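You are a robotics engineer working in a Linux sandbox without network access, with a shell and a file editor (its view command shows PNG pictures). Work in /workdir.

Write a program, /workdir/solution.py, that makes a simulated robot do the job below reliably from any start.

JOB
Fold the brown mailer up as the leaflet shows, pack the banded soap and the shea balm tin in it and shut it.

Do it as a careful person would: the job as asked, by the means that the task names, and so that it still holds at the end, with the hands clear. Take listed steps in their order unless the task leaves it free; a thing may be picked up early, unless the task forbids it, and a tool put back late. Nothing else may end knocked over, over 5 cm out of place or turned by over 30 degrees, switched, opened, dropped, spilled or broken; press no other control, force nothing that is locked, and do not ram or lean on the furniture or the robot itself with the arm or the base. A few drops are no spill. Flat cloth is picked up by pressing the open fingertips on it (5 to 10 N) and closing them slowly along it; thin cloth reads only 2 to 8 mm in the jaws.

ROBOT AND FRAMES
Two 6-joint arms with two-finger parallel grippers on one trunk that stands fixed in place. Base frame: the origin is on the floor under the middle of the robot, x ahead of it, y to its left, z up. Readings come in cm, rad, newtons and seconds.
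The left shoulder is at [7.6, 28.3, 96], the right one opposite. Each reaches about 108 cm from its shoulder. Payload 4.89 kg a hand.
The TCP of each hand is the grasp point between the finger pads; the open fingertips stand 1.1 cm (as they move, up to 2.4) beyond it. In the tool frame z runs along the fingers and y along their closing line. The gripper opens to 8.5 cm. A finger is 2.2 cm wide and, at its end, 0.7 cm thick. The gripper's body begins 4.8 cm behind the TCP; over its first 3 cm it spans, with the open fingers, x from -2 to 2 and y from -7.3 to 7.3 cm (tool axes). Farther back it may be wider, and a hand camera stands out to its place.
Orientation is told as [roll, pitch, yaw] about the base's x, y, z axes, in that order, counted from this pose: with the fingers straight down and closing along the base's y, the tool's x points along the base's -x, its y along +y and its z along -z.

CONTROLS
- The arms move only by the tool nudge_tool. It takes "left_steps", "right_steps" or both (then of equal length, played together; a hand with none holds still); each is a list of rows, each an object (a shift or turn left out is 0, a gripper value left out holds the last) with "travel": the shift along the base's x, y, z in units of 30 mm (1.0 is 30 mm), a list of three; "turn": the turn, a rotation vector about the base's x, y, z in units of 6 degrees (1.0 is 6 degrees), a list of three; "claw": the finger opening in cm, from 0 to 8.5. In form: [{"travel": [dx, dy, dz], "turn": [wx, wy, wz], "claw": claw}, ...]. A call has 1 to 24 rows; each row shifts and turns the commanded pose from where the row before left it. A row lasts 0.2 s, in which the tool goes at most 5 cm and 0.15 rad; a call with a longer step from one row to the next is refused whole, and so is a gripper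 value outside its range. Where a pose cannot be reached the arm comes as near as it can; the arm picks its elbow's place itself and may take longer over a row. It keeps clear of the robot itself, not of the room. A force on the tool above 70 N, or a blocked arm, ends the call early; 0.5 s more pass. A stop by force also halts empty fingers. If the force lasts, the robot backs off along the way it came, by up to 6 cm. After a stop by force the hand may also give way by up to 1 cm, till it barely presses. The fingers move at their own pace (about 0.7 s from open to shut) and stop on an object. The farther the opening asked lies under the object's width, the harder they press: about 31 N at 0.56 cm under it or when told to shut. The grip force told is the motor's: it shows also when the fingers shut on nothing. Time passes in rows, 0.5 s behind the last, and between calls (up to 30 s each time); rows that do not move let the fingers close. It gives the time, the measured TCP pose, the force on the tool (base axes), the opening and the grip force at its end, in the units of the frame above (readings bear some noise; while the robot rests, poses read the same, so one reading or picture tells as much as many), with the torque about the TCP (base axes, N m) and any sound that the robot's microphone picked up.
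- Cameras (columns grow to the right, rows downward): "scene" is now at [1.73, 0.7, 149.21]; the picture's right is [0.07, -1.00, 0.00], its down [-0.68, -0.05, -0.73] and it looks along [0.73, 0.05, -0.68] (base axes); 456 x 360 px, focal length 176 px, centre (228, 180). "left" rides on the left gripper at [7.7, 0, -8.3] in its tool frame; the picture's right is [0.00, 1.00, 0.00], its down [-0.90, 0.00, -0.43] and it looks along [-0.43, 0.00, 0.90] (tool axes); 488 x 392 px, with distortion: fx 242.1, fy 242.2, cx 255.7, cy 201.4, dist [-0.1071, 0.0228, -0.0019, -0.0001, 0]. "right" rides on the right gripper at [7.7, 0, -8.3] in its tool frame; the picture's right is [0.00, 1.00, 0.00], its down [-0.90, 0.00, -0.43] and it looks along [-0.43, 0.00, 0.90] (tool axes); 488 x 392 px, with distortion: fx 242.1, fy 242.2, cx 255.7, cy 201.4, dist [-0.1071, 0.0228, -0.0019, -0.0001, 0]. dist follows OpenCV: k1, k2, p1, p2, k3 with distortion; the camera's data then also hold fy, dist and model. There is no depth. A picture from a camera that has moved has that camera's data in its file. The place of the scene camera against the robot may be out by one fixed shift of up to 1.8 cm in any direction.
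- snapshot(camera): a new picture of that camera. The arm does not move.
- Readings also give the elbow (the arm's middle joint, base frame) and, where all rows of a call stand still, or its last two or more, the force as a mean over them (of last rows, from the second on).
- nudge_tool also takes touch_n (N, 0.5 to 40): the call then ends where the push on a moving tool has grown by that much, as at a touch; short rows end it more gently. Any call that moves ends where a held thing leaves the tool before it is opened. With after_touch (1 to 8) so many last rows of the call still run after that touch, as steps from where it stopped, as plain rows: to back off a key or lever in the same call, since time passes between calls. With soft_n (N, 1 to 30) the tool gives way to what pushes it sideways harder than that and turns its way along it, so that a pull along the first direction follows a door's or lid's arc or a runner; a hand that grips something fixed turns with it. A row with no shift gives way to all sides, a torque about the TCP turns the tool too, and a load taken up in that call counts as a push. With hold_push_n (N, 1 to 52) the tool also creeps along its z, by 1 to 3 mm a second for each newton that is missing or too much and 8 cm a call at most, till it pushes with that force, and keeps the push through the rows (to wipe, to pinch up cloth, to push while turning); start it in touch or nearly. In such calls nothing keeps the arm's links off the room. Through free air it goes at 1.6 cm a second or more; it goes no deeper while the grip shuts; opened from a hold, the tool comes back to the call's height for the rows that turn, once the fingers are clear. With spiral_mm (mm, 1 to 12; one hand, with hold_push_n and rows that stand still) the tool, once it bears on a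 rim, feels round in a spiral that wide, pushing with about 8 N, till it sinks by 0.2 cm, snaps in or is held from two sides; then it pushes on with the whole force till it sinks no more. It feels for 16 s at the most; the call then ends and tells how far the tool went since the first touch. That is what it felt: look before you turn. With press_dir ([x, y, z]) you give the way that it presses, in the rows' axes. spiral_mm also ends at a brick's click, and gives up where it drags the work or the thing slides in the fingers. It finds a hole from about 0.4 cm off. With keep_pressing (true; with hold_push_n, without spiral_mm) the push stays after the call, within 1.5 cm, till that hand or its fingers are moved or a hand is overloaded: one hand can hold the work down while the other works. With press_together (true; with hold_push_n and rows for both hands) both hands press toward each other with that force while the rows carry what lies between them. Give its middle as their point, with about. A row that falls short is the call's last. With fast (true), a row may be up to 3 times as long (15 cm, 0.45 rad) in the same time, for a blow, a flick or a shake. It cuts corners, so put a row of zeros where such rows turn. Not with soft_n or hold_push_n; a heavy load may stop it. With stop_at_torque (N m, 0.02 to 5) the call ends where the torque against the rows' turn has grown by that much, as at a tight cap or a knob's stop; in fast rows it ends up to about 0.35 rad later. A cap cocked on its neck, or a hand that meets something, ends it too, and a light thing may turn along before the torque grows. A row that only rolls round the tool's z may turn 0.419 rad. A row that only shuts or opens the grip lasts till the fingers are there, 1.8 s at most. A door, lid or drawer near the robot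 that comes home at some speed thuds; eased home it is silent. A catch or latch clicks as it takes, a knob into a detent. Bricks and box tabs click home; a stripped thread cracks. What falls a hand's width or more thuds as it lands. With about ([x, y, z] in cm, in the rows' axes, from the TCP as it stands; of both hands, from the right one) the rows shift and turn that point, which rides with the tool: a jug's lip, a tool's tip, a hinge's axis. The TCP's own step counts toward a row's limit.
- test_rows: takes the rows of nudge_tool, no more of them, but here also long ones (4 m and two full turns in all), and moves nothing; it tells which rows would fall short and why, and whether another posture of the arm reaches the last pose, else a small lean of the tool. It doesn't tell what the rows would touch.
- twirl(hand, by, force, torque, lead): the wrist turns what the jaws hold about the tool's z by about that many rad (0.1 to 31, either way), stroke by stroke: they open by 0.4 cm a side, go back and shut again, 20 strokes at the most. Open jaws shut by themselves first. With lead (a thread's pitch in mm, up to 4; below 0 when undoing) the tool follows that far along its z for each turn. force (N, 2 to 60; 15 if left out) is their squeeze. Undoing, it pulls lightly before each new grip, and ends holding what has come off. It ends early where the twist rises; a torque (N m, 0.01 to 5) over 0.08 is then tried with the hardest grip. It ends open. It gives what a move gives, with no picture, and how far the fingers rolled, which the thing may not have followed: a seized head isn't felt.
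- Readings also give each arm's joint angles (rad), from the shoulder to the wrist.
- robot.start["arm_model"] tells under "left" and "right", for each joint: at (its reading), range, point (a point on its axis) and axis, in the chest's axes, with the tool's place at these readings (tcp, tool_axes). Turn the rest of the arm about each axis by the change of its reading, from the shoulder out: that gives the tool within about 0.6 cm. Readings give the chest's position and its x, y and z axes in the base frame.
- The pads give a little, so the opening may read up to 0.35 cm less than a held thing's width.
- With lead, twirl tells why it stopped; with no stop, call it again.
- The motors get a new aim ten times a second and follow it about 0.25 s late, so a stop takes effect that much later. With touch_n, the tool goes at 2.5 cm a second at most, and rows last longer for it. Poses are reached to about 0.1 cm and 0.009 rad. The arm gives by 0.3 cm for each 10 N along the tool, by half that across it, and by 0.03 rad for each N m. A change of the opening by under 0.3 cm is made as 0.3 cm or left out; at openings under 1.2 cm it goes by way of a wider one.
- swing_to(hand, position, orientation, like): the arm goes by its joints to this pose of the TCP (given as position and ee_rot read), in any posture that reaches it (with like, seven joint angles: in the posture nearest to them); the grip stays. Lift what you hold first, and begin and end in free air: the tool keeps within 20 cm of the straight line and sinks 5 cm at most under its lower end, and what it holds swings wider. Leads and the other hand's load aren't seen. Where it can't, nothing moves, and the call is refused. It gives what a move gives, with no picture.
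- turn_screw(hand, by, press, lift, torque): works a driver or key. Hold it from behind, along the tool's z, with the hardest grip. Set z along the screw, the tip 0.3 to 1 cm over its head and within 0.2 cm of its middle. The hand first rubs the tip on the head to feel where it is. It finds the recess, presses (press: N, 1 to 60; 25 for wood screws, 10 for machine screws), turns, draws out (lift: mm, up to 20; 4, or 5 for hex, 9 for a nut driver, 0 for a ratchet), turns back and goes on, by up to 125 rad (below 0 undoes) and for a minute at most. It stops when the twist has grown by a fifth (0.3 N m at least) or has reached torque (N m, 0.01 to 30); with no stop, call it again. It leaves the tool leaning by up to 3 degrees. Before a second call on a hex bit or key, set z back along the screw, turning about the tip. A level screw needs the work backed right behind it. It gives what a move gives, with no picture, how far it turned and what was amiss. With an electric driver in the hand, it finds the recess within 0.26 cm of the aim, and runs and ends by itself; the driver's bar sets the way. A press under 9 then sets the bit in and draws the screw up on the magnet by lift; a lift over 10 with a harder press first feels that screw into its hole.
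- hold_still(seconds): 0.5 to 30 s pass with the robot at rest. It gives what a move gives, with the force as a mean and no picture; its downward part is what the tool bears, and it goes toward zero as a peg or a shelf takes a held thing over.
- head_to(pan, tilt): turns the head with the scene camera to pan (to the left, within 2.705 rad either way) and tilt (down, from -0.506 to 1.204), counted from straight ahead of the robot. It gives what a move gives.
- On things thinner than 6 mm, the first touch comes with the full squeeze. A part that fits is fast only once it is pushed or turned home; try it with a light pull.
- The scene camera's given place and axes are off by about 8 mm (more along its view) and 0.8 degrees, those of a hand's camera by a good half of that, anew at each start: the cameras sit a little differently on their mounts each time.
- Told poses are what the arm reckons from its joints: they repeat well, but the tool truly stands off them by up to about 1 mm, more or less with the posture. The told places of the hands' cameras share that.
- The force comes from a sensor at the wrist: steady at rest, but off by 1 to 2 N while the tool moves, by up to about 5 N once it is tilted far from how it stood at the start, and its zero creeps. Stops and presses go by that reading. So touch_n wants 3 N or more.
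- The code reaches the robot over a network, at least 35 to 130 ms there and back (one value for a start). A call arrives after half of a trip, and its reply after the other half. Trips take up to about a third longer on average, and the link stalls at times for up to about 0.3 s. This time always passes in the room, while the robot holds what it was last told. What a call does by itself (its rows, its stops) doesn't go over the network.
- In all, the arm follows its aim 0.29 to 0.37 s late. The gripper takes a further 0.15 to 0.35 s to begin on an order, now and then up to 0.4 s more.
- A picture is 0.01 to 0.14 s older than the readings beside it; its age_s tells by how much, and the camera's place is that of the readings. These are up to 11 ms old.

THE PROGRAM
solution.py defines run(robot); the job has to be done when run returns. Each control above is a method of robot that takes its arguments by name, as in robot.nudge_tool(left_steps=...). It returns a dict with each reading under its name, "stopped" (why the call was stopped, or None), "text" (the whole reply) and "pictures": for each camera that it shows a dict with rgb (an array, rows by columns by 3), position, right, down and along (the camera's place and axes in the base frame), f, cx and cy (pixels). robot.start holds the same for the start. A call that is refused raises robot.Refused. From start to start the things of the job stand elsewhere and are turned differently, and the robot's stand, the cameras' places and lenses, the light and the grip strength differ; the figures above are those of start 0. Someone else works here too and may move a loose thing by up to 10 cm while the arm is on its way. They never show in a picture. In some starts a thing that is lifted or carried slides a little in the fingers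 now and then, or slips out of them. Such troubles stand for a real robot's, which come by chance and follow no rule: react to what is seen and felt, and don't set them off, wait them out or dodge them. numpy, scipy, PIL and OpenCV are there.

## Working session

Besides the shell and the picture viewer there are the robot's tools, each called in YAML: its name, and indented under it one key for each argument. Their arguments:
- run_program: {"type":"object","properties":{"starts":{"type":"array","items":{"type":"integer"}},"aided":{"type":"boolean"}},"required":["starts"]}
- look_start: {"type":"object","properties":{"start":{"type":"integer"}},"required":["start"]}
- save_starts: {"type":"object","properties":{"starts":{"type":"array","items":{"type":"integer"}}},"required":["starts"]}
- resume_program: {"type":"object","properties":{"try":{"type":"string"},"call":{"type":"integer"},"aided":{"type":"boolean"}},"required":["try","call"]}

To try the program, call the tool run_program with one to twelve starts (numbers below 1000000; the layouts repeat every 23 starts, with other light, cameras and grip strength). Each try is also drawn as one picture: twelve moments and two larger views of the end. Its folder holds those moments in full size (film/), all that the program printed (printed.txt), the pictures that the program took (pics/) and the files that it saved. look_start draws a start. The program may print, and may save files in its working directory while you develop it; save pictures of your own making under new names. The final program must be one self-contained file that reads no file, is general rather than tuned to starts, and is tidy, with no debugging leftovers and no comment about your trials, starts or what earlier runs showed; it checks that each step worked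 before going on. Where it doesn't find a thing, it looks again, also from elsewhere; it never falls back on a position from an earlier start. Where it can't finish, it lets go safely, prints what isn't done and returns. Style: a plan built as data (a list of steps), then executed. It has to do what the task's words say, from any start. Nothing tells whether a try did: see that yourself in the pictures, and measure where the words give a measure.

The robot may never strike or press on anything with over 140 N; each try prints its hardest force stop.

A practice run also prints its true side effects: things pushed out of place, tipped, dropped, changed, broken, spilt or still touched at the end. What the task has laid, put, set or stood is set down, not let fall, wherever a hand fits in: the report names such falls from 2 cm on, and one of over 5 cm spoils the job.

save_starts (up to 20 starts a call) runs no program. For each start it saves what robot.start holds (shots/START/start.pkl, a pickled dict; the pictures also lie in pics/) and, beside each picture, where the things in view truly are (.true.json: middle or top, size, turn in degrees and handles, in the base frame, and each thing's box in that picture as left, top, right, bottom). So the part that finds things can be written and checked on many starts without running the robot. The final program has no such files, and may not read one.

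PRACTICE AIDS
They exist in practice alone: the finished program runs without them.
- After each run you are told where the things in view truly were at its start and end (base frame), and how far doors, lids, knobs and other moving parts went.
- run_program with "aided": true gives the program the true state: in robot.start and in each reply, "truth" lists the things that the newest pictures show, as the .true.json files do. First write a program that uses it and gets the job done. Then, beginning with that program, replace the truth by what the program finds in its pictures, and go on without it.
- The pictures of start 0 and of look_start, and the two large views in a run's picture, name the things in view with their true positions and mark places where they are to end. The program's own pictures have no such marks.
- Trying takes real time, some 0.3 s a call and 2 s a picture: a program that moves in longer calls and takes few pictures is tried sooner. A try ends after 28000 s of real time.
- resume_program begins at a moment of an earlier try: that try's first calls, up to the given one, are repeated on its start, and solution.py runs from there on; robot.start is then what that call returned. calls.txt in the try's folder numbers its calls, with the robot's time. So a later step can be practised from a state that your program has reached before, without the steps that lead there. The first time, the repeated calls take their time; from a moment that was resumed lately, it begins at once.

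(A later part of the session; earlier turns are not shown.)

```bash
cd /workdir && ls -la src dev && wc -l src/*.py
```

```text
dev:
total 168
drwxr-xr-x  2 agent agent  4096 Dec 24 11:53 .
drwxr-xr-x 10 agent agent  4096 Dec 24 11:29 ..
-rw-r--r--  1 agent agent   663 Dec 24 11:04 build.py
-rw-r--r--  1 agent agent  1454 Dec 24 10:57 col.py
-rw-r--r--  1 agent agent  4644 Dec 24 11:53 dry.py
-rwxr-xr-x  1 agent agent   369 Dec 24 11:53 dryall.sh
-rw-r--r--  1 agent agent  1143 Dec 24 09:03 e1.py
-rw-r--r--  1 agent agent  2192 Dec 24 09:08 e2.py
-rw-r--r--  1 agent agent  8563 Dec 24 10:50 e3.py
-rw-r--r--  1 agent agent  8563 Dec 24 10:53 e3_041.py
-rw-r--r--  1 agent agent   379 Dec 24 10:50 e4.py
-rw-r--r--  1 agent agent  1423 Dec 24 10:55 e5.py
-rw-r--r--  1 agent agent   359 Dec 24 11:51 ed.py
-rw-r--r--  1 agent agent  3370 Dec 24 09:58 geo.py
-rwxr-xr-x  1 agent agent   107 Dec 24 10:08 go.sh
-rw-r--r--  1 agent agent  5202 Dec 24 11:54 hook.py
-rw-r--r--  1 agent agent  2836 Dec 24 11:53 kin.py
-rw-r--r--  1 agent agent   949 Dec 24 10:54 lay.py
-rw-r--r--  1 agent agent  1538 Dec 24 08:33 lib0.py
-rw-r--r--  1 agent agent  6498 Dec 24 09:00 lib1.py
-rw-r--r--  1 agent agent 10871 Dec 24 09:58 lib2.py
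-rwxr-xr-x  1 agent agent   129 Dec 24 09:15 log.sh
-rw-r--r--  1 agent agent  5552 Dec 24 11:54 mock.py
-rw-r--r--  1 agent agent   804 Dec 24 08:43 pics.py
-rw-r--r--  1 agent agent  1108 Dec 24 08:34 rect.py
-rwxr-xr-x  1 agent agent   185 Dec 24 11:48 seg.sh
-rw-r--r--  1 agent agent  1205 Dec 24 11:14 sh.py
-rw-r--r--  1 agent agent   849 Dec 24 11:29 sum.py
-rw-r--r--  1 agent agent  1774 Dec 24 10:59 t1.py
-rw-r--r--  1 agent agent  1389 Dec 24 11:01 t2.py
-rw-r--r--  1 agent agent   691 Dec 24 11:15 t3.py
-rw-r--r--  1 agent agent  1379 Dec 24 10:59 vt.py

src:
total 76
drwxr-xr-x  2 agent agent  4096 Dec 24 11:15 .
drwxr-xr-x 10 agent agent  4096 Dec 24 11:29 ..
-rw-r--r--  1 agent agent  6882 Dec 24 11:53 a_geometry.py
-rw-r--r--  1 agent agent 11141 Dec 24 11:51 b_vision.py
-rw-r--r--  1 agent agent  7146 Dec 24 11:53 c_arms.py
-rw-r--r--  1 agent agent 20454 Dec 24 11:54 d_job.py
-rw-r--r--  1 agent agent 13878 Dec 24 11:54 e_folds.py
-rw-r--r--  1 agent agent  3031 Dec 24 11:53 f_plan.py
  214 src/a_geometry.py
  239 src/b_vision.py
  155 src/c_arms.py
  440 src/d_job.py
  276 src/e_folds.py
   77 src/f_plan.py
 1401 total
```

```bash
cd /workdir && cat src/a_geometry.py src/c_arms.py
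```

```text
"""Fold the brown mailer, pack the banded soap and the shea balm tin in it and shut it.

Lengths are in cm and angles in degrees. Folds are written in the mailer's frame: the origin lies
under the middle of its base, v runs toward the lid, z up, and u from the side of the NEAR hand,
which has the shorter way to the work, to the side of the FAR hand.
"""
import re
from itertools import product
from typing import Callable, NamedTuple

import cv2
import numpy as np
from scipy.optimize import least_squares
from scipy.spatial.transform import Rotation


class Trouble(Exception):
    """A step did not come out as it should."""


def require(condition, complaint):
    if not condition:
        raise Trouble(complaint)


# ---------------------------------------------------------------- geometry

X, Y, Z = np.eye(3)
NEAR, FAR = SIDES = (-1, 1)


def vec(*values):
    return np.array(values, float)


def unit(vectors):
    return vectors / (np.linalg.norm(vectors, axis=-1, keepdims=True) + 1e-12)


def sin(angle):
    return np.sin(np.radians(angle))


def cos(angle):
    return np.cos(np.radians(angle))


def heading(angle):
    return vec(cos(angle), sin(angle), 0)


def bearing(vector):
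    return np.degrees(np.arctan2(vector[1], vector[0]))


def span(vectors):
    """Level length."""
    return np.hypot(vectors[..., 0], vectors[..., 1])


def sweep(start, end, step):
    """Even values from start to end, at most step apart."""
    return np.linspace(start, end, int(np.ceil(abs(end - start) / step)) + 1)


def shift(*offset):
    matrix = np.eye(4)
    matrix[:3, 3] = offset
    return matrix


def turn(axis, angle, centre=np.zeros(3)):
    matrix = np.eye(4)
    matrix[:3, :3] = cv2.Rodrigues(np.radians(angle) * axis)[0]
    matrix[:3, 3] = centre - matrix[:3, :3] @ centre
    return matrix


def mirror(side):
    return np.diag([side, 1.0, 1.0, 1.0])


def apply(matrix, points):
    return points @ matrix[:3, :3].T + matrix[:3, 3]


def pointing(along, camera_side):
    """Tool axes from the way the fingers point and the side the camera is on."""
    return np.column_stack([camera_side, np.cross(along, camera_side), along])


def leaning(toward, tilt, camera_side):
    """Tool axes of a hand that points down, with its wrist leaning toward a bearing."""
    return turn(heading(toward + 90), tilt)[:3, :3] @ pointing(-Z, heading(camera_side))


def finger_overhang(claw):
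    """How far the fingertips stand beyond the TCP at this opening."""
    return np.sqrt(5.7 ** 2 - (claw / 2 - 0.6) ** 2) - 3.28


class Pose(NamedTuple):
    """A hand: the point midway between its fingertips, its tool axes and its opening."""
    tip: np.ndarray
    axes: np.ndarray
    claw: float = 0.0

    @property
    def tcp(self):
        return self.tip - finger_overhang(self.claw) * self.axes[:, 2]

    def via(self, matrix):
        handedness = np.sign(np.linalg.det(matrix))
        axes = matrix[:3, :3] @ self.axes * [1, handedness, 1]
        return Pose(apply(matrix, self.tip), axes, self.claw)

    def moved(self, *offset):
        return self._replace(tip=self.tip + offset)

    def backed(self, distance):
        return self.moved(*-distance * self.axes[:, 2])

    def opened(self, claw):
        """Another opening, with the tips kept in place."""
        return self._replace(claw=claw)

    def gaping(self, claw):
        """Another opening, with the TCP kept in place."""
        return self.opened(claw).backed(finger_overhang(self.claw) - finger_overhang(claw))


# ---------------------------------------------------------------- the mailer's cut

CARD = 0.3
WALL_HINGE, WALL_END = 5.15, 10.95
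TUCK_HINGE, TUCK_END = 20.9, 25.9
SIDE_HINGE, TOP_HINGE, INNER_HINGE, SIDE_END = 8.8, 14.6, 15.25, 20.75
EAR_HINGE, EAR_END = 8.5, 13.1
WING_HINGE, WING_END = 7.7, 12.45


class Panel(NamedTuple):
    """A piece of card. Its hinge joins its first and last corner; outward points away from it."""
    parent: object
    outward: np.ndarray
    corners: np.ndarray


def cut_panels():
    def across(parent, outward, *half):
        return Panel(parent, outward, vec(*half, *[(-u, v) for u, v in half[::-1]]))

    def along(parent, side, *half):
        return flap(parent, side, 1, *half, *[(u, -v) for u, v in half[::-1]])

    def flap(parent, side, end, *corners):
        return Panel(parent, side * X, vec(*corners) * [side, end])

    ear = (EAR_HINGE, 5.45), (EAR_END, 5.45), (EAR_END, 9.15), (10.6, 10.6), (EAR_HINGE, 10.6)
    wing = ((WING_HINGE, 11.1), (9.75, 12.0), (11.35, 13.5), (WING_END, 15.4), (WING_END, 18.4),
            (WING_HINGE, 20.1))
    panels = {
        "base": across(None, Y, (SIDE_HINGE, -WALL_HINGE), (SIDE_HINGE, WALL_HINGE)),
        "front": across("base", -Y, (EAR_HINGE, -WALL_HINGE), (EAR_HINGE, -WALL_END)),
        "back": across("base", Y, (EAR_HINGE, WALL_HINGE), (EAR_HINGE, WALL_END)),
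        "lid": across("back", Y, (WING_HINGE, WALL_END), (WING_HINGE, TUCK_HINGE)),
        "tuck": across("lid", Y, (7.15, TUCK_HINGE), (7.15, 24.1), (6.6, 25.35), (5.35, TUCK_END)),
    }
    for side in SIDES:
        panels["outer", side] = along("base", side, (SIDE_HINGE, WALL_HINGE), (TOP_HINGE, WALL_HINGE))
        panels["top", side] = along(("outer", side), side, (TOP_HINGE, 4.8), (INNER_HINGE, 4.8))
        panels["inner", side] = along(("top", side), side, (INNER_HINGE, 4.8), (SIDE_END, 4.55))
        panels["front ear", side] = flap("front", side, -1, *ear)
        panels["back ear", side] = flap("back", side, 1, *ear)
        panels["wing", side] = flap("lid", side, 1, *wing)
    return panels


PANELS = cut_panels()


def lifted(points, height):
    return np.insert(points, 2, height, axis=-1)


def folding(name, angles):
    """What the folds do to a panel of the flat blank."""
    parent, outward, corners = PANELS[name]
    if parent is None:
        return np.eye(4)
    hinge = vec(outward[1], -outward[0], 0)
    return folding(parent, angles) @ turn(hinge, angles.get(name, 0), vec(*corners[0], CARD / 2))


def placing(state):
    """From the mailer's frame to the robot's. A state holds its place and its folds' angles."""
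    origin = shift(state["x"], state["y"], state["z"])
    return origin @ turn(Z, state["yaw"]) @ mirror(state["handedness"])


def rim_of(panel):
    """Points along a panel's edges other than its hinge, and the outward normals there."""
    points, normals = [], []
    corners = lifted(panel.corners, CARD / 2)
    for start, end in zip(corners, corners[1:]):
        normal = unit(np.cross(end - start, Z))
        normal *= np.sign(normal @ (start - corners.mean(axis=0)))
        for share in sweep(0, 1, 0.45 / span(end - start))[1:-1]:
            points.append(start + share * (end - start))
            normals.append(normal)
    return np.array(points), np.array(normals)


RIMS = {name: rim_of(panel) for name, panel in PANELS.items()}


# ---------------------------------------------------------------- moving

HANDS = ("left", "right")
HAND_DOWN = np.diag([-1.0, 1.0, -1.0])
HAND_CAMERA = vec(7.7, 0, -8.3)
CLEAR_SIGHT = vec(-sin(11), 0, cos(11))
ARM_LENGTH, ARM_OFFSET, WRIST_LINK, TOOL_LENGTH = 81.7, 13.4, 10.0, 24.2
ROLL_LIMIT = 170
ROWS_PER_CALL, ROW_TURN = 24, 8.0


class Posture(NamedTuple):
    """An arm at a pose: the reach it has left, its last joint's angle, and where its wrist is."""
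    slack: float
    roll: float
    wrist: np.ndarray


def turn_vector(start, end):
    return Rotation.from_matrix(end @ start.T).as_rotvec(degrees=True)


class Arms:
    """Moves the hands through poses that are given in the robot's frame."""

    def __init__(self, robot):
        self.robot, self.reply = robot, robot.start
        self.shoulders = {
            hand: np.add(self.reply["chest position"], self.reply["arm_model"][hand]["point"][0])
            for hand in HANDS}
        self.aim = {hand: self.measured(hand, min(self.width(hand), 8.5)) for hand in HANDS}
        self.clicks = 0

    def width(self, hand):
        return self.reply[hand + "_gripper_width"]

    def force(self, hand):
        return vec(*self.reply[hand + "_force"])

    def measured(self, hand, claw):
        axes = Rotation.from_euler("xyz", self.reply[hand + "_ee_rot"]).as_matrix() @ HAND_DOWN
        return Pose(vec(*self.reply[hand + "_position"]), axes, claw).backed(-finger_overhang(claw))

    def posture(self, hand, pose):
        along, inward = pose.axes[:, 2], -1 if hand == "left" else 1
        centre = pose.tcp - TOOL_LENGTH * along - self.shoulders[hand]
        swing = bearing(centre) - inward * np.degrees(np.arcsin(min(1, ARM_OFFSET / span(centre))))
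        link = unit(np.cross(along, heading(swing + 90)))
        knuckle = centre - WRIST_LINK * link
        forearm = knuckle - inward * ARM_OFFSET * heading(swing + 90)
        return Posture(ARM_LENGTH - np.linalg.norm(forearm), -bearing(-link @ pose.axes),
                       self.shoulders[hand] + vec(centre, knuckle, forearm))

    def rolls(self, hand, way):
        """The last joint's angles along a way."""
        return np.unwrap([self.posture(hand, pose).roll for pose in way], period=360)

    def can_roll(self, hand, way):
        return abs(self.rolls(hand, way)).max() < ROLL_LIMIT

    def within_reach(self, hand, pose):
        """A pose, leaned about its tip toward the shoulder if it lies a little too far off."""
        axis = heading(bearing(self.shoulders[hand] - pose.tip) + 90)
        for lean in range(9):
            leaned = pose.via(turn(axis, lean, pose.tip))
            if self.posture(hand, leaned).slack > 0.5:
                break
        return leaned

    def blend(self, hand, start, end):
        """The poses from start to end as a function of 0..1, and the angle that they turn by.

        The hand rolls whichever way keeps the last joint within its range."""
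        normal = np.cross(start.axes[:, 2], end.axes[:, 2])
        tilt = bearing((start.axes[:, 2] @ end.axes[:, 2], np.linalg.norm(normal)))
        roll = turn_vector(turn(unit(normal), tilt)[:3, :3] @ start.axes, end.axes) @ end.axes[:, 2]

        def at(share):
            axes = turn(unit(normal), share * tilt)[:3, :3] @ start.axes @ turn(Z, share * roll)[:3, :3]
            tcp = start.tcp + share * (end.tcp - start.tcp)
            return Pose(tcp, axes, end.claw).backed(-finger_overhang(end.claw))

        roll -= 360 * round(self.rolls(hand, map(at, sweep(0, 1, 0.25)))[-1] / 360)
        return at, np.hypot(tilt, roll)

    def tracks(self, ways, stride):
        """One pose for each row and hand. A hand without a way keeps its aim, and so its push."""
        tracks = {hand: [self.aim[hand]] for hand in HANDS}
        for goals in zip(*ways.values()):
            starts = {hand: tracks[hand][-1] for hand in HANDS}
            ends = {**starts, **dict(zip(ways, map(self.within_reach, ways, goals)))}
            blends = {hand: self.blend(hand, starts[hand], ends[hand]) for hand in HANDS}
            length = max(np.linalg.norm(ends[hand].tcp - starts[hand].tcp) for hand in HANDS)
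            angle = max(angle for _, angle in blends.values())
            for share in sweep(0, 1, 1 / max(length / stride, angle / ROW_TURN, 1))[1:]:
                for hand, (at, _) in blends.items():
                    tracks[hand].append(at(share))
        return {hand: track[1:] for hand, track in tracks.items()}

    def rows(self, hand, track):
        rows = []
        for start, end in zip([self.aim[hand], *track], track):
            rows.append({"travel": ((end.tcp - start.tcp) / 3).tolist(),
                         "turn": (turn_vector(start.axes, end.axes) / 6).tolist()})
            if end.claw != start.claw:
                rows[-1]["claw"] = float(end.claw)
        return rows

    def move(self, ways, stride=3.5, **options):
        """Take each hand through its list of poses; tell whether a touch ended that early."""
        tracks, done = self.tracks(ways, stride), 0
        while done < len(tracks["left"]):
            part = {hand: track[done:done + ROWS_PER_CALL] for hand, track in tracks.items()}
            rows = {hand + "_steps": self.rows(hand, part[hand]) for hand in HANDS}
            self.take(self.robot.nudge_tool(**rows, **options))
            stopped, text = self.reply["stopped"], self.reply["text"]
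            if not stopped and "reach" not in text:
                self.aim = {hand: part[hand][-1] for hand in HANDS}
                done += ROWS_PER_CALL
                continue
            named_row = re.search(r"row (\d+)", text)
            row = int(named_row.group(1)) - 1 if named_row else len(part["left"]) - 1
            self.aim = {hand: self.measured(hand, part[hand][row].claw) for hand in HANDS}
            require(stopped, "a pose is out of reach")
            if "as much as was" in stopped:
                return True
            require("left the tool" in stopped, stopped)
            done += row
        return False

    def wait(self, seconds):
        self.take(self.robot.hold_still(seconds=seconds))

    def take(self, reply):
        self.reply = reply
        self.clicks += "click" in reply["text"]

    def snap(self, camera):
        """Take a picture. A hand that does so hangs free, so its reading renews its aim."""
        self.take(self.robot.snapshot(camera=camera))
        if camera in HANDS:
            self.aim[camera] = self.measured(camera, self.aim[camera].claw)
        return Picture(self.reply["pictures"][camera])

    def viewpoint(self, hand, target, distance, camera_side, least_tilt=0):
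        """The steepest pose within reach from which the hand's camera sees a target well."""
        toward = bearing(self.shoulders[hand] - target)
        for tilt in range(least_tilt, 65, 5):
            axes = leaning(toward, tilt, camera_side)
            pose = Pose(target - axes @ (distance * CLEAR_SIGHT + HAND_CAMERA), axes).backed(-2.4)
            if self.posture(hand, pose).slack > 1.5:
                return pose
        raise Trouble("no view is within reach")
```

```bash
cd /workdir && cat src/d_job.py
```

```text
# ---------------------------------------------------------------- what is known as the job goes on

class Item(NamedTuple):
    """A thing to pack. Its grips are (closing direction from its yaw, width)."""
    name: str
    look: Look
    radius: float
    grips: tuple
    side: int


SOAP = Item("the banded soap", BAND, 4.1, ((90, 5.0), (270, 5.0), (0, 6.6), (180, 6.6)), FAR)
TIN = Item("the shea balm tin", LABEL, 2.3, tuple((way, 4.6) for way in range(0, 360, 20)), NEAR)
ITEMS = (SOAP, TIN)
GOOD_MATCH = 0.5


class Job:
    def __init__(self, robot):
        self.robot, self.arms = robot, Arms(robot)
        self.hands = dict(zip(SIDES, HANDS))
        self.state = {}        # the mailer's place and folds, and the near camera's mount
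        self.table = None      # the table's frame, with x from NEAR to FAR
        self.work = None       # where the mailer is to be folded, in the table's frame
        self.free_span = None  # the stretch of the table's x between its end and other things
        self.overview = None   # a picture of all that stretch
        self.items = {}        # where each item was last seen
        self.holder = None     # the side whose hand has hold of the mailer

    @property
    def frame(self):
        return placing(self.state)

    @property
    def near(self):
        return self.hands[NEAR]

    def here(self, side):
        return self.arms.aim[self.hands[side]].via(np.linalg.inv(self.frame))

    def shoulder(self, side):
        return apply(np.linalg.inv(self.frame), self.arms.shoulders[self.hands[side]])

    def width(self, side):
        return self.arms.width(self.hands[side])

    def push(self, side):
        """How hard that side's hand presses down."""
        return self.arms.force(self.hands[side])[2]

    def move_both(self, ways, **options):
        ways = {self.hands[side]: [pose.via(self.frame) for pose in way] for side, way in ways.items()}
        return self.arms.move(ways, **options)

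    def move(self, side, way, **options):
        return self.move_both({side: way}, **options)

    def work_side(self, side, way, **options):
        """Make a move that is written for the FAR side on either side."""
        return self.move(side, [pose.via(mirror(side)) for pose in way], **options)

    def set_claw(self, side, claw):
        self.move(side, [self.here(side).gaping(claw)])

    def look(self, target, distance, camera_side, side=NEAR, least_tilt=0):
        """Rise, go to where a point of the robot's frame is in view, and take a picture."""
        hand = self.hands[side]
        start, view = self.arms.aim[hand], self.arms.viewpoint(hand, target, distance, camera_side, least_tilt)
        rise = max(0, 0.6 * (view.tip[2] - start.tip[2]))
        raised = start.moved(0, 0, rise)
        way = [raised, view] if self.arms.posture(hand, raised).slack > 1 else [view]
        self.arms.move({hand: way + [view]}, stride=4.5)
        return self.arms.snap(hand)

    def look_at_mailer(self, point, distance, camera_side, **options):
        camera_side = bearing(self.frame[:3, :3] @ heading(camera_side))
        return self.look(apply(self.frame, vec(*point)), distance, camera_side, **options)

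    def look_at_table(self, x, y, distance):
        return self.look(apply(self.table, vec(x, y, 0)), distance, bearing(-self.table[:3, 1]))

    def on_table(self, points):
        return apply(np.linalg.inv(self.table), points)


def rest_hand(job, side):
    """Draw a hand back toward its shoulder, out of the other's way."""
    hand = job.hands[side]
    shoulder = job.arms.shoulders[hand]
    outward = bearing(job.arms.aim[hand].tip - shoulder)
    pose = Pose(shoulder + 44 * heading(outward) + 6 * Z, leaning(0, 0, outward + 180))
    job.arms.move({hand: [pose]}, stride=4.5)


# ---------------------------------------------------------------- steps: taking stock

def spot_blank(job):
    """Find the flat mailer with the head camera and give the hands their parts."""
    picture = Picture(job.robot.start["pictures"]["scene"])
    for pan in (0, 0.6, -0.6, None):
        finds = [search(picture, BLANK, vec(65, 0, height), 70, {}) for height in range(60, 96, 5)]
        best = max(finds, key=lambda find: find.score)
        if best.score > GOOD_MATCH:
            break
        require(pan is not None, "the mailer is not to be seen")
        for side in SIDES:
            rest_hand(job, side)
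        job.robot.head_to(pan=pan, tilt=0.8)
        picture = job.arms.snap("scene")
    hands = sorted(HANDS, key=lambda hand: span(job.arms.shoulders[hand] - best.place))
    job.hands = dict(zip(SIDES, hands))
    job.state = dict(zip("xyz", best.place), yaw=best.yaw, handedness=1 if job.near == "left" else -1)
    rest_hand(job, FAR)


def refind_blank(job):
    """Find the flat mailer from above, wherever it has got to."""
    for camera_side in (270, 200, 340):
        picture = job.look_at_mailer((0, 4, 0), 48, camera_side)
        best = search(picture, BLANK, job.frame[:3, 3], 16, job.state)
        if best.score > GOOD_MATCH:
            state = {**job.state, "x": best.place[0], "y": best.place[1], "yaw": best.yaw}
            free = PLACE if MOUNT[0] in state else (*PLACE, "z")
            job.state = fit_finely([picture], fit_roughly(picture, state, free), free)
            return picture
    raise Trouble("the mailer is not to be seen")


def refind_mailer(job, camera_side=215, least_tilt=0):
    """Measure anew where the partly folded mailer stands."""
    for distance in (38, 46):
        picture = job.look_at_mailer((0, 2, 5), distance, camera_side, least_tilt=least_tilt)
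        job.state = fit_finely([picture], fit_roughly(picture, job.state, PLACE), PLACE)
        if Edges(picture, job.state, 3).agreement(job.state) > 0.5:
            return picture
    raise Trouble("the mailer does not look as it should")


def survey(job):
    """Measure the mailer, the camera's mount and the table from three views and one touch."""
    pictures = [refind_blank(job), job.look_at_mailer((-6, 9, 0), 34, 180),
                job.look_at_mailer((6, -2, 0), 34, 345)]
    job.state = fit_finely(pictures, job.state, (*PLACE, "z", *MOUNT))
    agreements = [Edges(picture, job.state, 3).agreement(job.state) for picture in pictures]
    require(min(agreements) > 0.5, "the views of the mailer disagree")
    job.table = find_table_edge(pictures, job.state, vec(*job.arms.shoulders.values()))
    job.table = job.table @ mirror(job.state["handedness"])
    job.overview = job.look_at_table(0, 16, 58)
    choose_work_place(job)
    job.state["z"] = job.table[2, 3] = feel_table(job, parking_spot(job, TIN))
    job.state = fit_finely(pictures, job.state, (*PLACE, *MOUNT))


def feel_table(job, spot):
    pose = Pose(spot, leaning(0, 0, bearing(-job.table[:3, 1])))
    job.arms.move({job.near: [pose.moved(0, 0, 14), pose.moved(0, 0, 5), pose.moved(0, 0, 3)]})
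    touched = job.arms.move({job.near: [pose.moved(0, 0, -2)]}, stride=0.22, touch_n=4)
    height = job.arms.aim[job.near].tip[2]
    job.arms.move({job.near: [pose.moved(0, 0, 12)]})
    require(touched and abs(height - spot[2]) < 1.6, "the table is not where it was seen")
    return height


WORK_YAWS, WORK_DEPTHS = (-30, 25), (8.5, 5.0)


def choose_work_place(job):
    """A place that suits both arms and lets the front wall jut out over the table's edge."""
    def between(marks):
        return max(marks[marks < -15], default=xs[0]), min(marks[marks > 15], default=xs[-1])

    xs = sweep(-50, 50, 0.5)
    strips = apply(job.table, level_mesh(xs, sweep(3, 35, 0.5)).swapaxes(0, 1))
    brightness = job.overview.at(strips, job.state)[..., 2]
    left, right = between(xs[((brightness < -0.85) & (brightness > 1.9 * DARK)).mean(axis=1) > 0.5])
    first, last = between(xs[-np.sign(xs) * brightening(job.overview, strips, job.state) > 0.6])
    job.free_span = max(left, first), min(right, last)
    shoulders = job.on_table(vec(*[job.arms.shoulders[job.hands[side]] for side in SIDES]))

    def place_at(x):
        ways = shoulders - (x, 7, 0)
        yaw = np.clip(bearing(ways[1]) + 62, *WORK_YAWS)
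        elbow_room = min(x - left, right - x) - 34 * cos(min(yaw, 0))
        cramp = -min(elbow_room, x - first - 20, last - x - 20, 0)
        cost = span(ways).max() + 0.15 * abs(x) + 5 * cramp + 2 * max(yaw - bearing(ways[0]) - 135, 0)
        return cost, shift(x, np.interp(yaw, WORK_YAWS, WORK_DEPTHS), 0) @ turn(Z, yaw)

    job.work = min(map(place_at, sweep(-20, 20, 1)), key=lambda option: option[0])[1]


# ---------------------------------------------------------------- steps: the soap and the tin

OUTLINE = np.vstack([points for points, _ in RIMS.values()])
HAND_LANES = vec(*[(u, 0, 0) for u in range(-32, 33)], *[(u, 16, 0) for u in range(-24, 8)])


def distance_to(points, others):
    return span(points[..., None, :] - others).min(axis=-1)


def clearance(job, points):
    """How far points of the table's frame lie from the mailer and from the hands that fold it."""
    taken = [job.on_table(apply(job.frame, OUTLINE[::3])), apply(job.work, OUTLINE[::3]),
             apply(job.work, HAND_LANES)]
    return distance_to(points, np.vstack(taken))


def handy(job, place):
    """Whether the near hand can get over a place with its fingers straight down."""
    slack = job.arms.posture(job.near, Pose(place + 10 * Z, HAND_DOWN)).slack
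    return 3 < slack < 50


def parking_spot(job, item):
    """A bare spot on the table that is out of the way and close at hand."""
    grid = level_grid(vec(0, 25, 0), 50, 0.5)
    room = bare_room(job.overview, apply(job.table, grid), job.state)[::2, ::2]
    grid = grid[::2, ::2]
    gaps = [room - 4.5, clearance(job, grid) - item.radius - 2.5, 21 - abs(grid[..., 1] - 29),
            grid[..., 0] - job.free_span[0] - 5.5, job.free_span[1] - grid[..., 0] - 5.5]
    gaps += [span(grid - job.on_table(find.place)) - 11
             for name, find in job.items.items() if name != item.name]
    cramp = -np.minimum(gaps, 0).sum(axis=0)
    cost = span(grid - apply(job.work, vec(-30, 10, 0))) - 2 * np.minimum(room, 7) + 40 * cramp
    for spot in apply(job.table, grid[cramp < 2][np.argsort(cost[cramp < 2])]):
        if handy(job, spot):
            return spot
    raise Trouble("there is no free spot on the table")


def sight_item(job, item, picture, centre, radius):
    find = search(picture, item.look, centre, radius, job.state)
    if find.score > GOOD_MATCH and 0 < job.on_table(find.place)[1] < 56:
        job.items[item.name] = find
        return True
    return False


def locate_item(job, item):
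    """Look closely where the item was last seen; failing that, look all over the table."""
    for x in (None, 0, 22, -22):
        if x is not None:
            sight_item(job, item, job.look_at_table(x, 20, 52), apply(job.table, vec(x, 20, 0)), 36)
        if item.name in job.items:
            place = job.items[item.name].place
            picture = job.look(place, 28, bearing(job.arms.shoulders[job.near] - place))
            if sight_item(job, item, picture, place, 14):
                return job.items[item.name]
    raise Trouble(item.name + " is not to be seen")


def grasp_at(place, axes, width):
    """The grasp whose pads come down to just above the table, on either side of a place."""
    low_corner = 1.1 * axes[:, 0] * np.clip(-3 * axes[2, 0], -1, 1)
    return Pose(place + 0.45 * Z - low_corner, axes, width)


def strain(job, pose):
    """How unfit the near arm is for coming to a pose along its fingers; 0 if it does that well."""
    total = 0
    for stage in (pose, pose.backed(9)):
        slack, roll, wrist = job.arms.posture(job.near, stage)
        depth = job.on_table(wrist)[:, 1].max() - max(job.on_table(pose.tip)[1], 34)
        total += (4 * max(0, 1.2 - slack) + max(0, abs(roll) - ROLL_LIMIT) + 0.3 * max(0, depth)
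                  + max(0, job.state["z"] + 9 - wrist[:, 2].min()))
    return total


def best_grasp(job, item, find, grips):
    options = []
    for (way, width), skew, tilt in product(grips, (0, -10, 10), range(-60, 26, 5)):
        camera_side = find.yaw + way + skew + 90
        pose = grasp_at(find.place, leaning(camera_side, tilt, camera_side), width)
        roll = job.arms.posture(job.near, pose).roll
        awkward = abs(roll) / 200 + abs(tilt) / 20 + abs(skew) / 8 + width / 2
        options.append((strain(job, pose) + awkward, pose))
    return min(options, key=lambda option: option[0])[1]


def require_held(job, item, grasp):
    require(abs(job.width(NEAR) - grasp.claw) < 0.7, item.name + " is not in the fingers")


def pick_up(job, item, grips):
    """Grip an item and see that it sits well in the fingers. Returns the grasp."""
    find = locate_item(job, item)
    grasp = best_grasp(job, item, find, grips)
    around = grasp.gaping(min(grasp.claw + 2.8, 8.5))
    job.arms.move({job.near: [around.backed(9).moved(0, 0, 3), around.backed(3).moved(0, 0, 1)]})
    job.arms.move({job.near: [around]}, stride=0.5, touch_n=8)
    require(job.arms.aim[job.near].tip[2] < around.tip[2] + 0.5, "the fingers came down on something")
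    job.set_claw(NEAR, grasp.claw - 1.3)
    require_held(job, item, grasp)
    require(sight_item(job, item, job.arms.snap(job.near), find.place, 5)
            and span(job.items[item.name].place - find.place) < 0.7, item.name + " is gripped askew")
    return grasp


def carry(job, item, way):
    """Carry the held item along a way and set it down at its end, or else back at its start."""
    claw = job.arms.aim[job.near].claw
    for route in (way, way[::-1]):
        _, *stages, goal = [pose.gaping(claw) for pose in route]
        job.arms.move({job.near: stages}, stride=2.5)
        require_held(job, item, way[0])
        touched = job.arms.move({job.near: [goal, goal.moved(0, 0, -0.7)]}, stride=0.45, touch_n=4)
        if touched and job.arms.aim[job.near].tip[2] < goal.tip[2] + 1.8:
            break
    job.set_claw(NEAR, min(way[0].claw + 1.0, 8.5))
    job.arms.move({job.near: [job.arms.aim[job.near].backed(9)]}, stride=2)
    require(route is way, item.name + " found no rest where it was to go")


def clear_away(job, item):
    """Move an item off the mailer and out of the hands' way, to where it is easy to pick up."""
    for other in ITEMS:
        if other.name not in job.items:
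            sight_item(job, other, job.overview, apply(job.table, vec(0, 10, 0)), 46)
    place = locate_item(job, item).place
    if handy(job, place) and clearance(job, job.on_table(place)) > item.radius + 2:
        return
    spot = parking_spot(job, item)
    grasp = pick_up(job, item, item.grips)
    find = job.items[item.name]
    roll = job.arms.posture(job.near, grasp).roll
    goal = min((grasp.via(shift(*spot - find.place) @ turn(Z, angle, find.place))
                for angle in range(-120, 121, 10)),
               key=lambda pose: strain(job, pose) + abs(job.arms.posture(job.near, pose).roll - roll) / 100)
    outward = -max(job.on_table(spot)[1] - 30, 0) * job.table[:3, 1]
    carry(job, item, [grasp, grasp.backed(1).moved(0, 0, 2.2), goal.moved(*outward + 3 * Z),
                      goal.moved(0, 0, 3), goal])
    job.items[item.name] = find._replace(place=spot)
    require(sight_item(job, item, job.arms.snap(job.near), spot, 3), item.name + " is not where it was put")


def lies_inside(job, item):
    """Look into the open mailer for an item."""
    picture = refind_mailer(job, camera_side=270)
    find = search(picture, item.look, apply(job.frame, CARD * Z), 8, job.state)
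    u, v, _ = apply(np.linalg.inv(job.frame), find.place)
    return find.score > 0.3 and abs(u) < 6 and abs(v) < 3.5


def pack(job, item):
    """Set an item down in its half of the mailer. The hand leans so that it clears the side wall."""
    if lies_inside(job, item):
        return
    grasp = pick_up(job, item, [grip for grip in item.grips if grip[1] <= 5])
    side = np.sign(apply(np.linalg.inv(job.frame), grasp.tip)[0])
    upright = Pose(vec(20 * side, 0, 3.5), leaning(0, 0, 270), grasp.claw)
    goal = Pose(vec(3.3 * item.side, 0.2, 1.2), leaning(0, -12 * item.side, 270), grasp.claw)
    over = goal.backed(7.5)
    way = [upright, upright.moved(-3 * side, -2, 5), over.moved(0, -2, 0), over, goal.backed(6), goal]
    carry(job, item, [grasp, grasp.moved(0, 0, 3)] + [pose.via(job.frame) for pose in way])
    job.move(NEAR, [job.here(NEAR).moved(0, -3, 3)])
    require(lies_inside(job, item), item.name + " is not in the mailer")


# ---------------------------------------------------------------- steps: sliding the blank

class Push(NamedTuple):
    """A fingertip in a notch of the blank turns it about a pivot; points are complex numbers."""
    notch: complex
    pivot: complex
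    angle: float
    length: float


def possible_pushes():
    centre, gyration = 6.0j, 13.3
    pushes = []
    for u, v, slant, length in product((-1, 1), (-1, 1), (-45, -22, 0, 22, 45),
                                       (0.7, 1.4, 2.2, 3, 4, 5, 6.5, 8, 10, 12, 14)):
        notch = complex(u * EAR_END, v * WALL_HINGE)
        force = -complex(u, v) / np.sqrt(2) * np.exp(1j * np.radians(slant))
        spin = ((notch - centre).conjugate() * force).imag / gyration ** 2
        pivot = centre + 1j * force / spin
        pushes.append(Push(notch, pivot, np.sign(spin) * length / abs(notch - pivot), length))
    return pushes


def next_push(job):
    """The first of the best two pushes toward the work place, or None if the blank is there."""
    pushes = possible_pushes()
    notches, pivots, angles, lengths = map(np.array, zip(*pushes))
    turns = np.exp(1j * angles)
    now = np.linalg.inv(job.table) @ job.frame
    place, facing = complex(*now[:2, 3]), complex(*now[:2, 0])

    def miss(places, facings):
        offset = places - complex(*job.work[:2, 3])
        twist = np.angle(facings / complex(*job.work[:2, 0]), deg=True)
        return np.sqrt((offset.imag / 0.6) ** 2 + (twist / 3) ** 2 + np.maximum(abs(offset.real) - 1.5, 0) ** 2)

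    if miss(place, facing) < 1:
        return None
    places, facings = place + pivots * (1 - turns) * facing, facing * turns
    first = miss(places, facings)
    second = miss(places[:, None] + pivots * (1 - turns) * facings[:, None], facings[:, None] * turns)
    second[(places[:, None] + facings[:, None] * notches).imag < 2] = np.inf
    cost = np.minimum(first, (second + 0.02 * lengths).min(axis=1) + 0.5) + 0.02 * (lengths + first)
    outlines = places[:, None] + facings[:, None] * (OUTLINE @ (1, 1j, 0))
    gaps = [places.imag - 3.5, 10 * ((place + facing * notches).imag - 1.3), 39 - outlines.imag.max(axis=1),
            outlines.real.min(axis=1) - job.free_span[0] - 1.5,
            job.free_span[1] - 1.5 - outlines.real.max(axis=1)]
    for item in ITEMS:
        spot = job.on_table(job.items[item.name].place) @ (1, 1j, 0)
        gaps.append(abs(outlines - spot).min(axis=1) - item.radius - 1)
    return pushes[np.argmin(cost - 10 * np.minimum(gaps, 0).sum(axis=0))]


def pushing_way(push, lean):
    """The fingers push with their narrow side and bear on the table, so as not to ride up."""
    notch, pivot = (vec(point.real, point.imag, 0) for point in push[:2])
    out = np.sign(notch)
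    lengthwise = abs(notch - pivot)[0] > abs(notch - pivot)[1]
    half_size, camera_side = ((0.95, 1.1, 0), 270) if lengthwise else ((1.1, 0.95, 0), 180)
    finger = Pose(notch + out * half_size, leaning(0, 0, camera_side))
    heel = finger.tip - out * (0.7 if lengthwise else 1.1)
    finger = finger.via(turn(Y, -lean * out[0], heel)).moved(0, 0, -0.17)
    turns = [turn(Z, np.degrees(push.angle) * share, pivot) for share in sweep(0, 1, 1 / push.length)]
    return ([finger.moved(*0.6 * out + height * Z) for height in (9, 2, 0.8, 0, 0)]
            + [finger.via(matrix) for matrix in turns]
            + [finger.moved(*offset).via(turns[-1]) for offset in (0 * out, 0.3 * out, 0.3 * out + 6 * Z)])


def slide_blank(job):
    """Slide the blank to the work place with a fingertip, looking again after each push."""
    def slack(way):
        return min(1, *[job.arms.posture(job.near, pose.via(job.frame)).slack for pose in way])

    for _ in range(8):
        refind_blank(job)
        push = next_push(job)
        if push is None:
            return
        job.move(NEAR, max((pushing_way(push, lean) for lean in range(0, 31, 5)), key=slack))
    raise Trouble("the mailer does not slide into place")
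```

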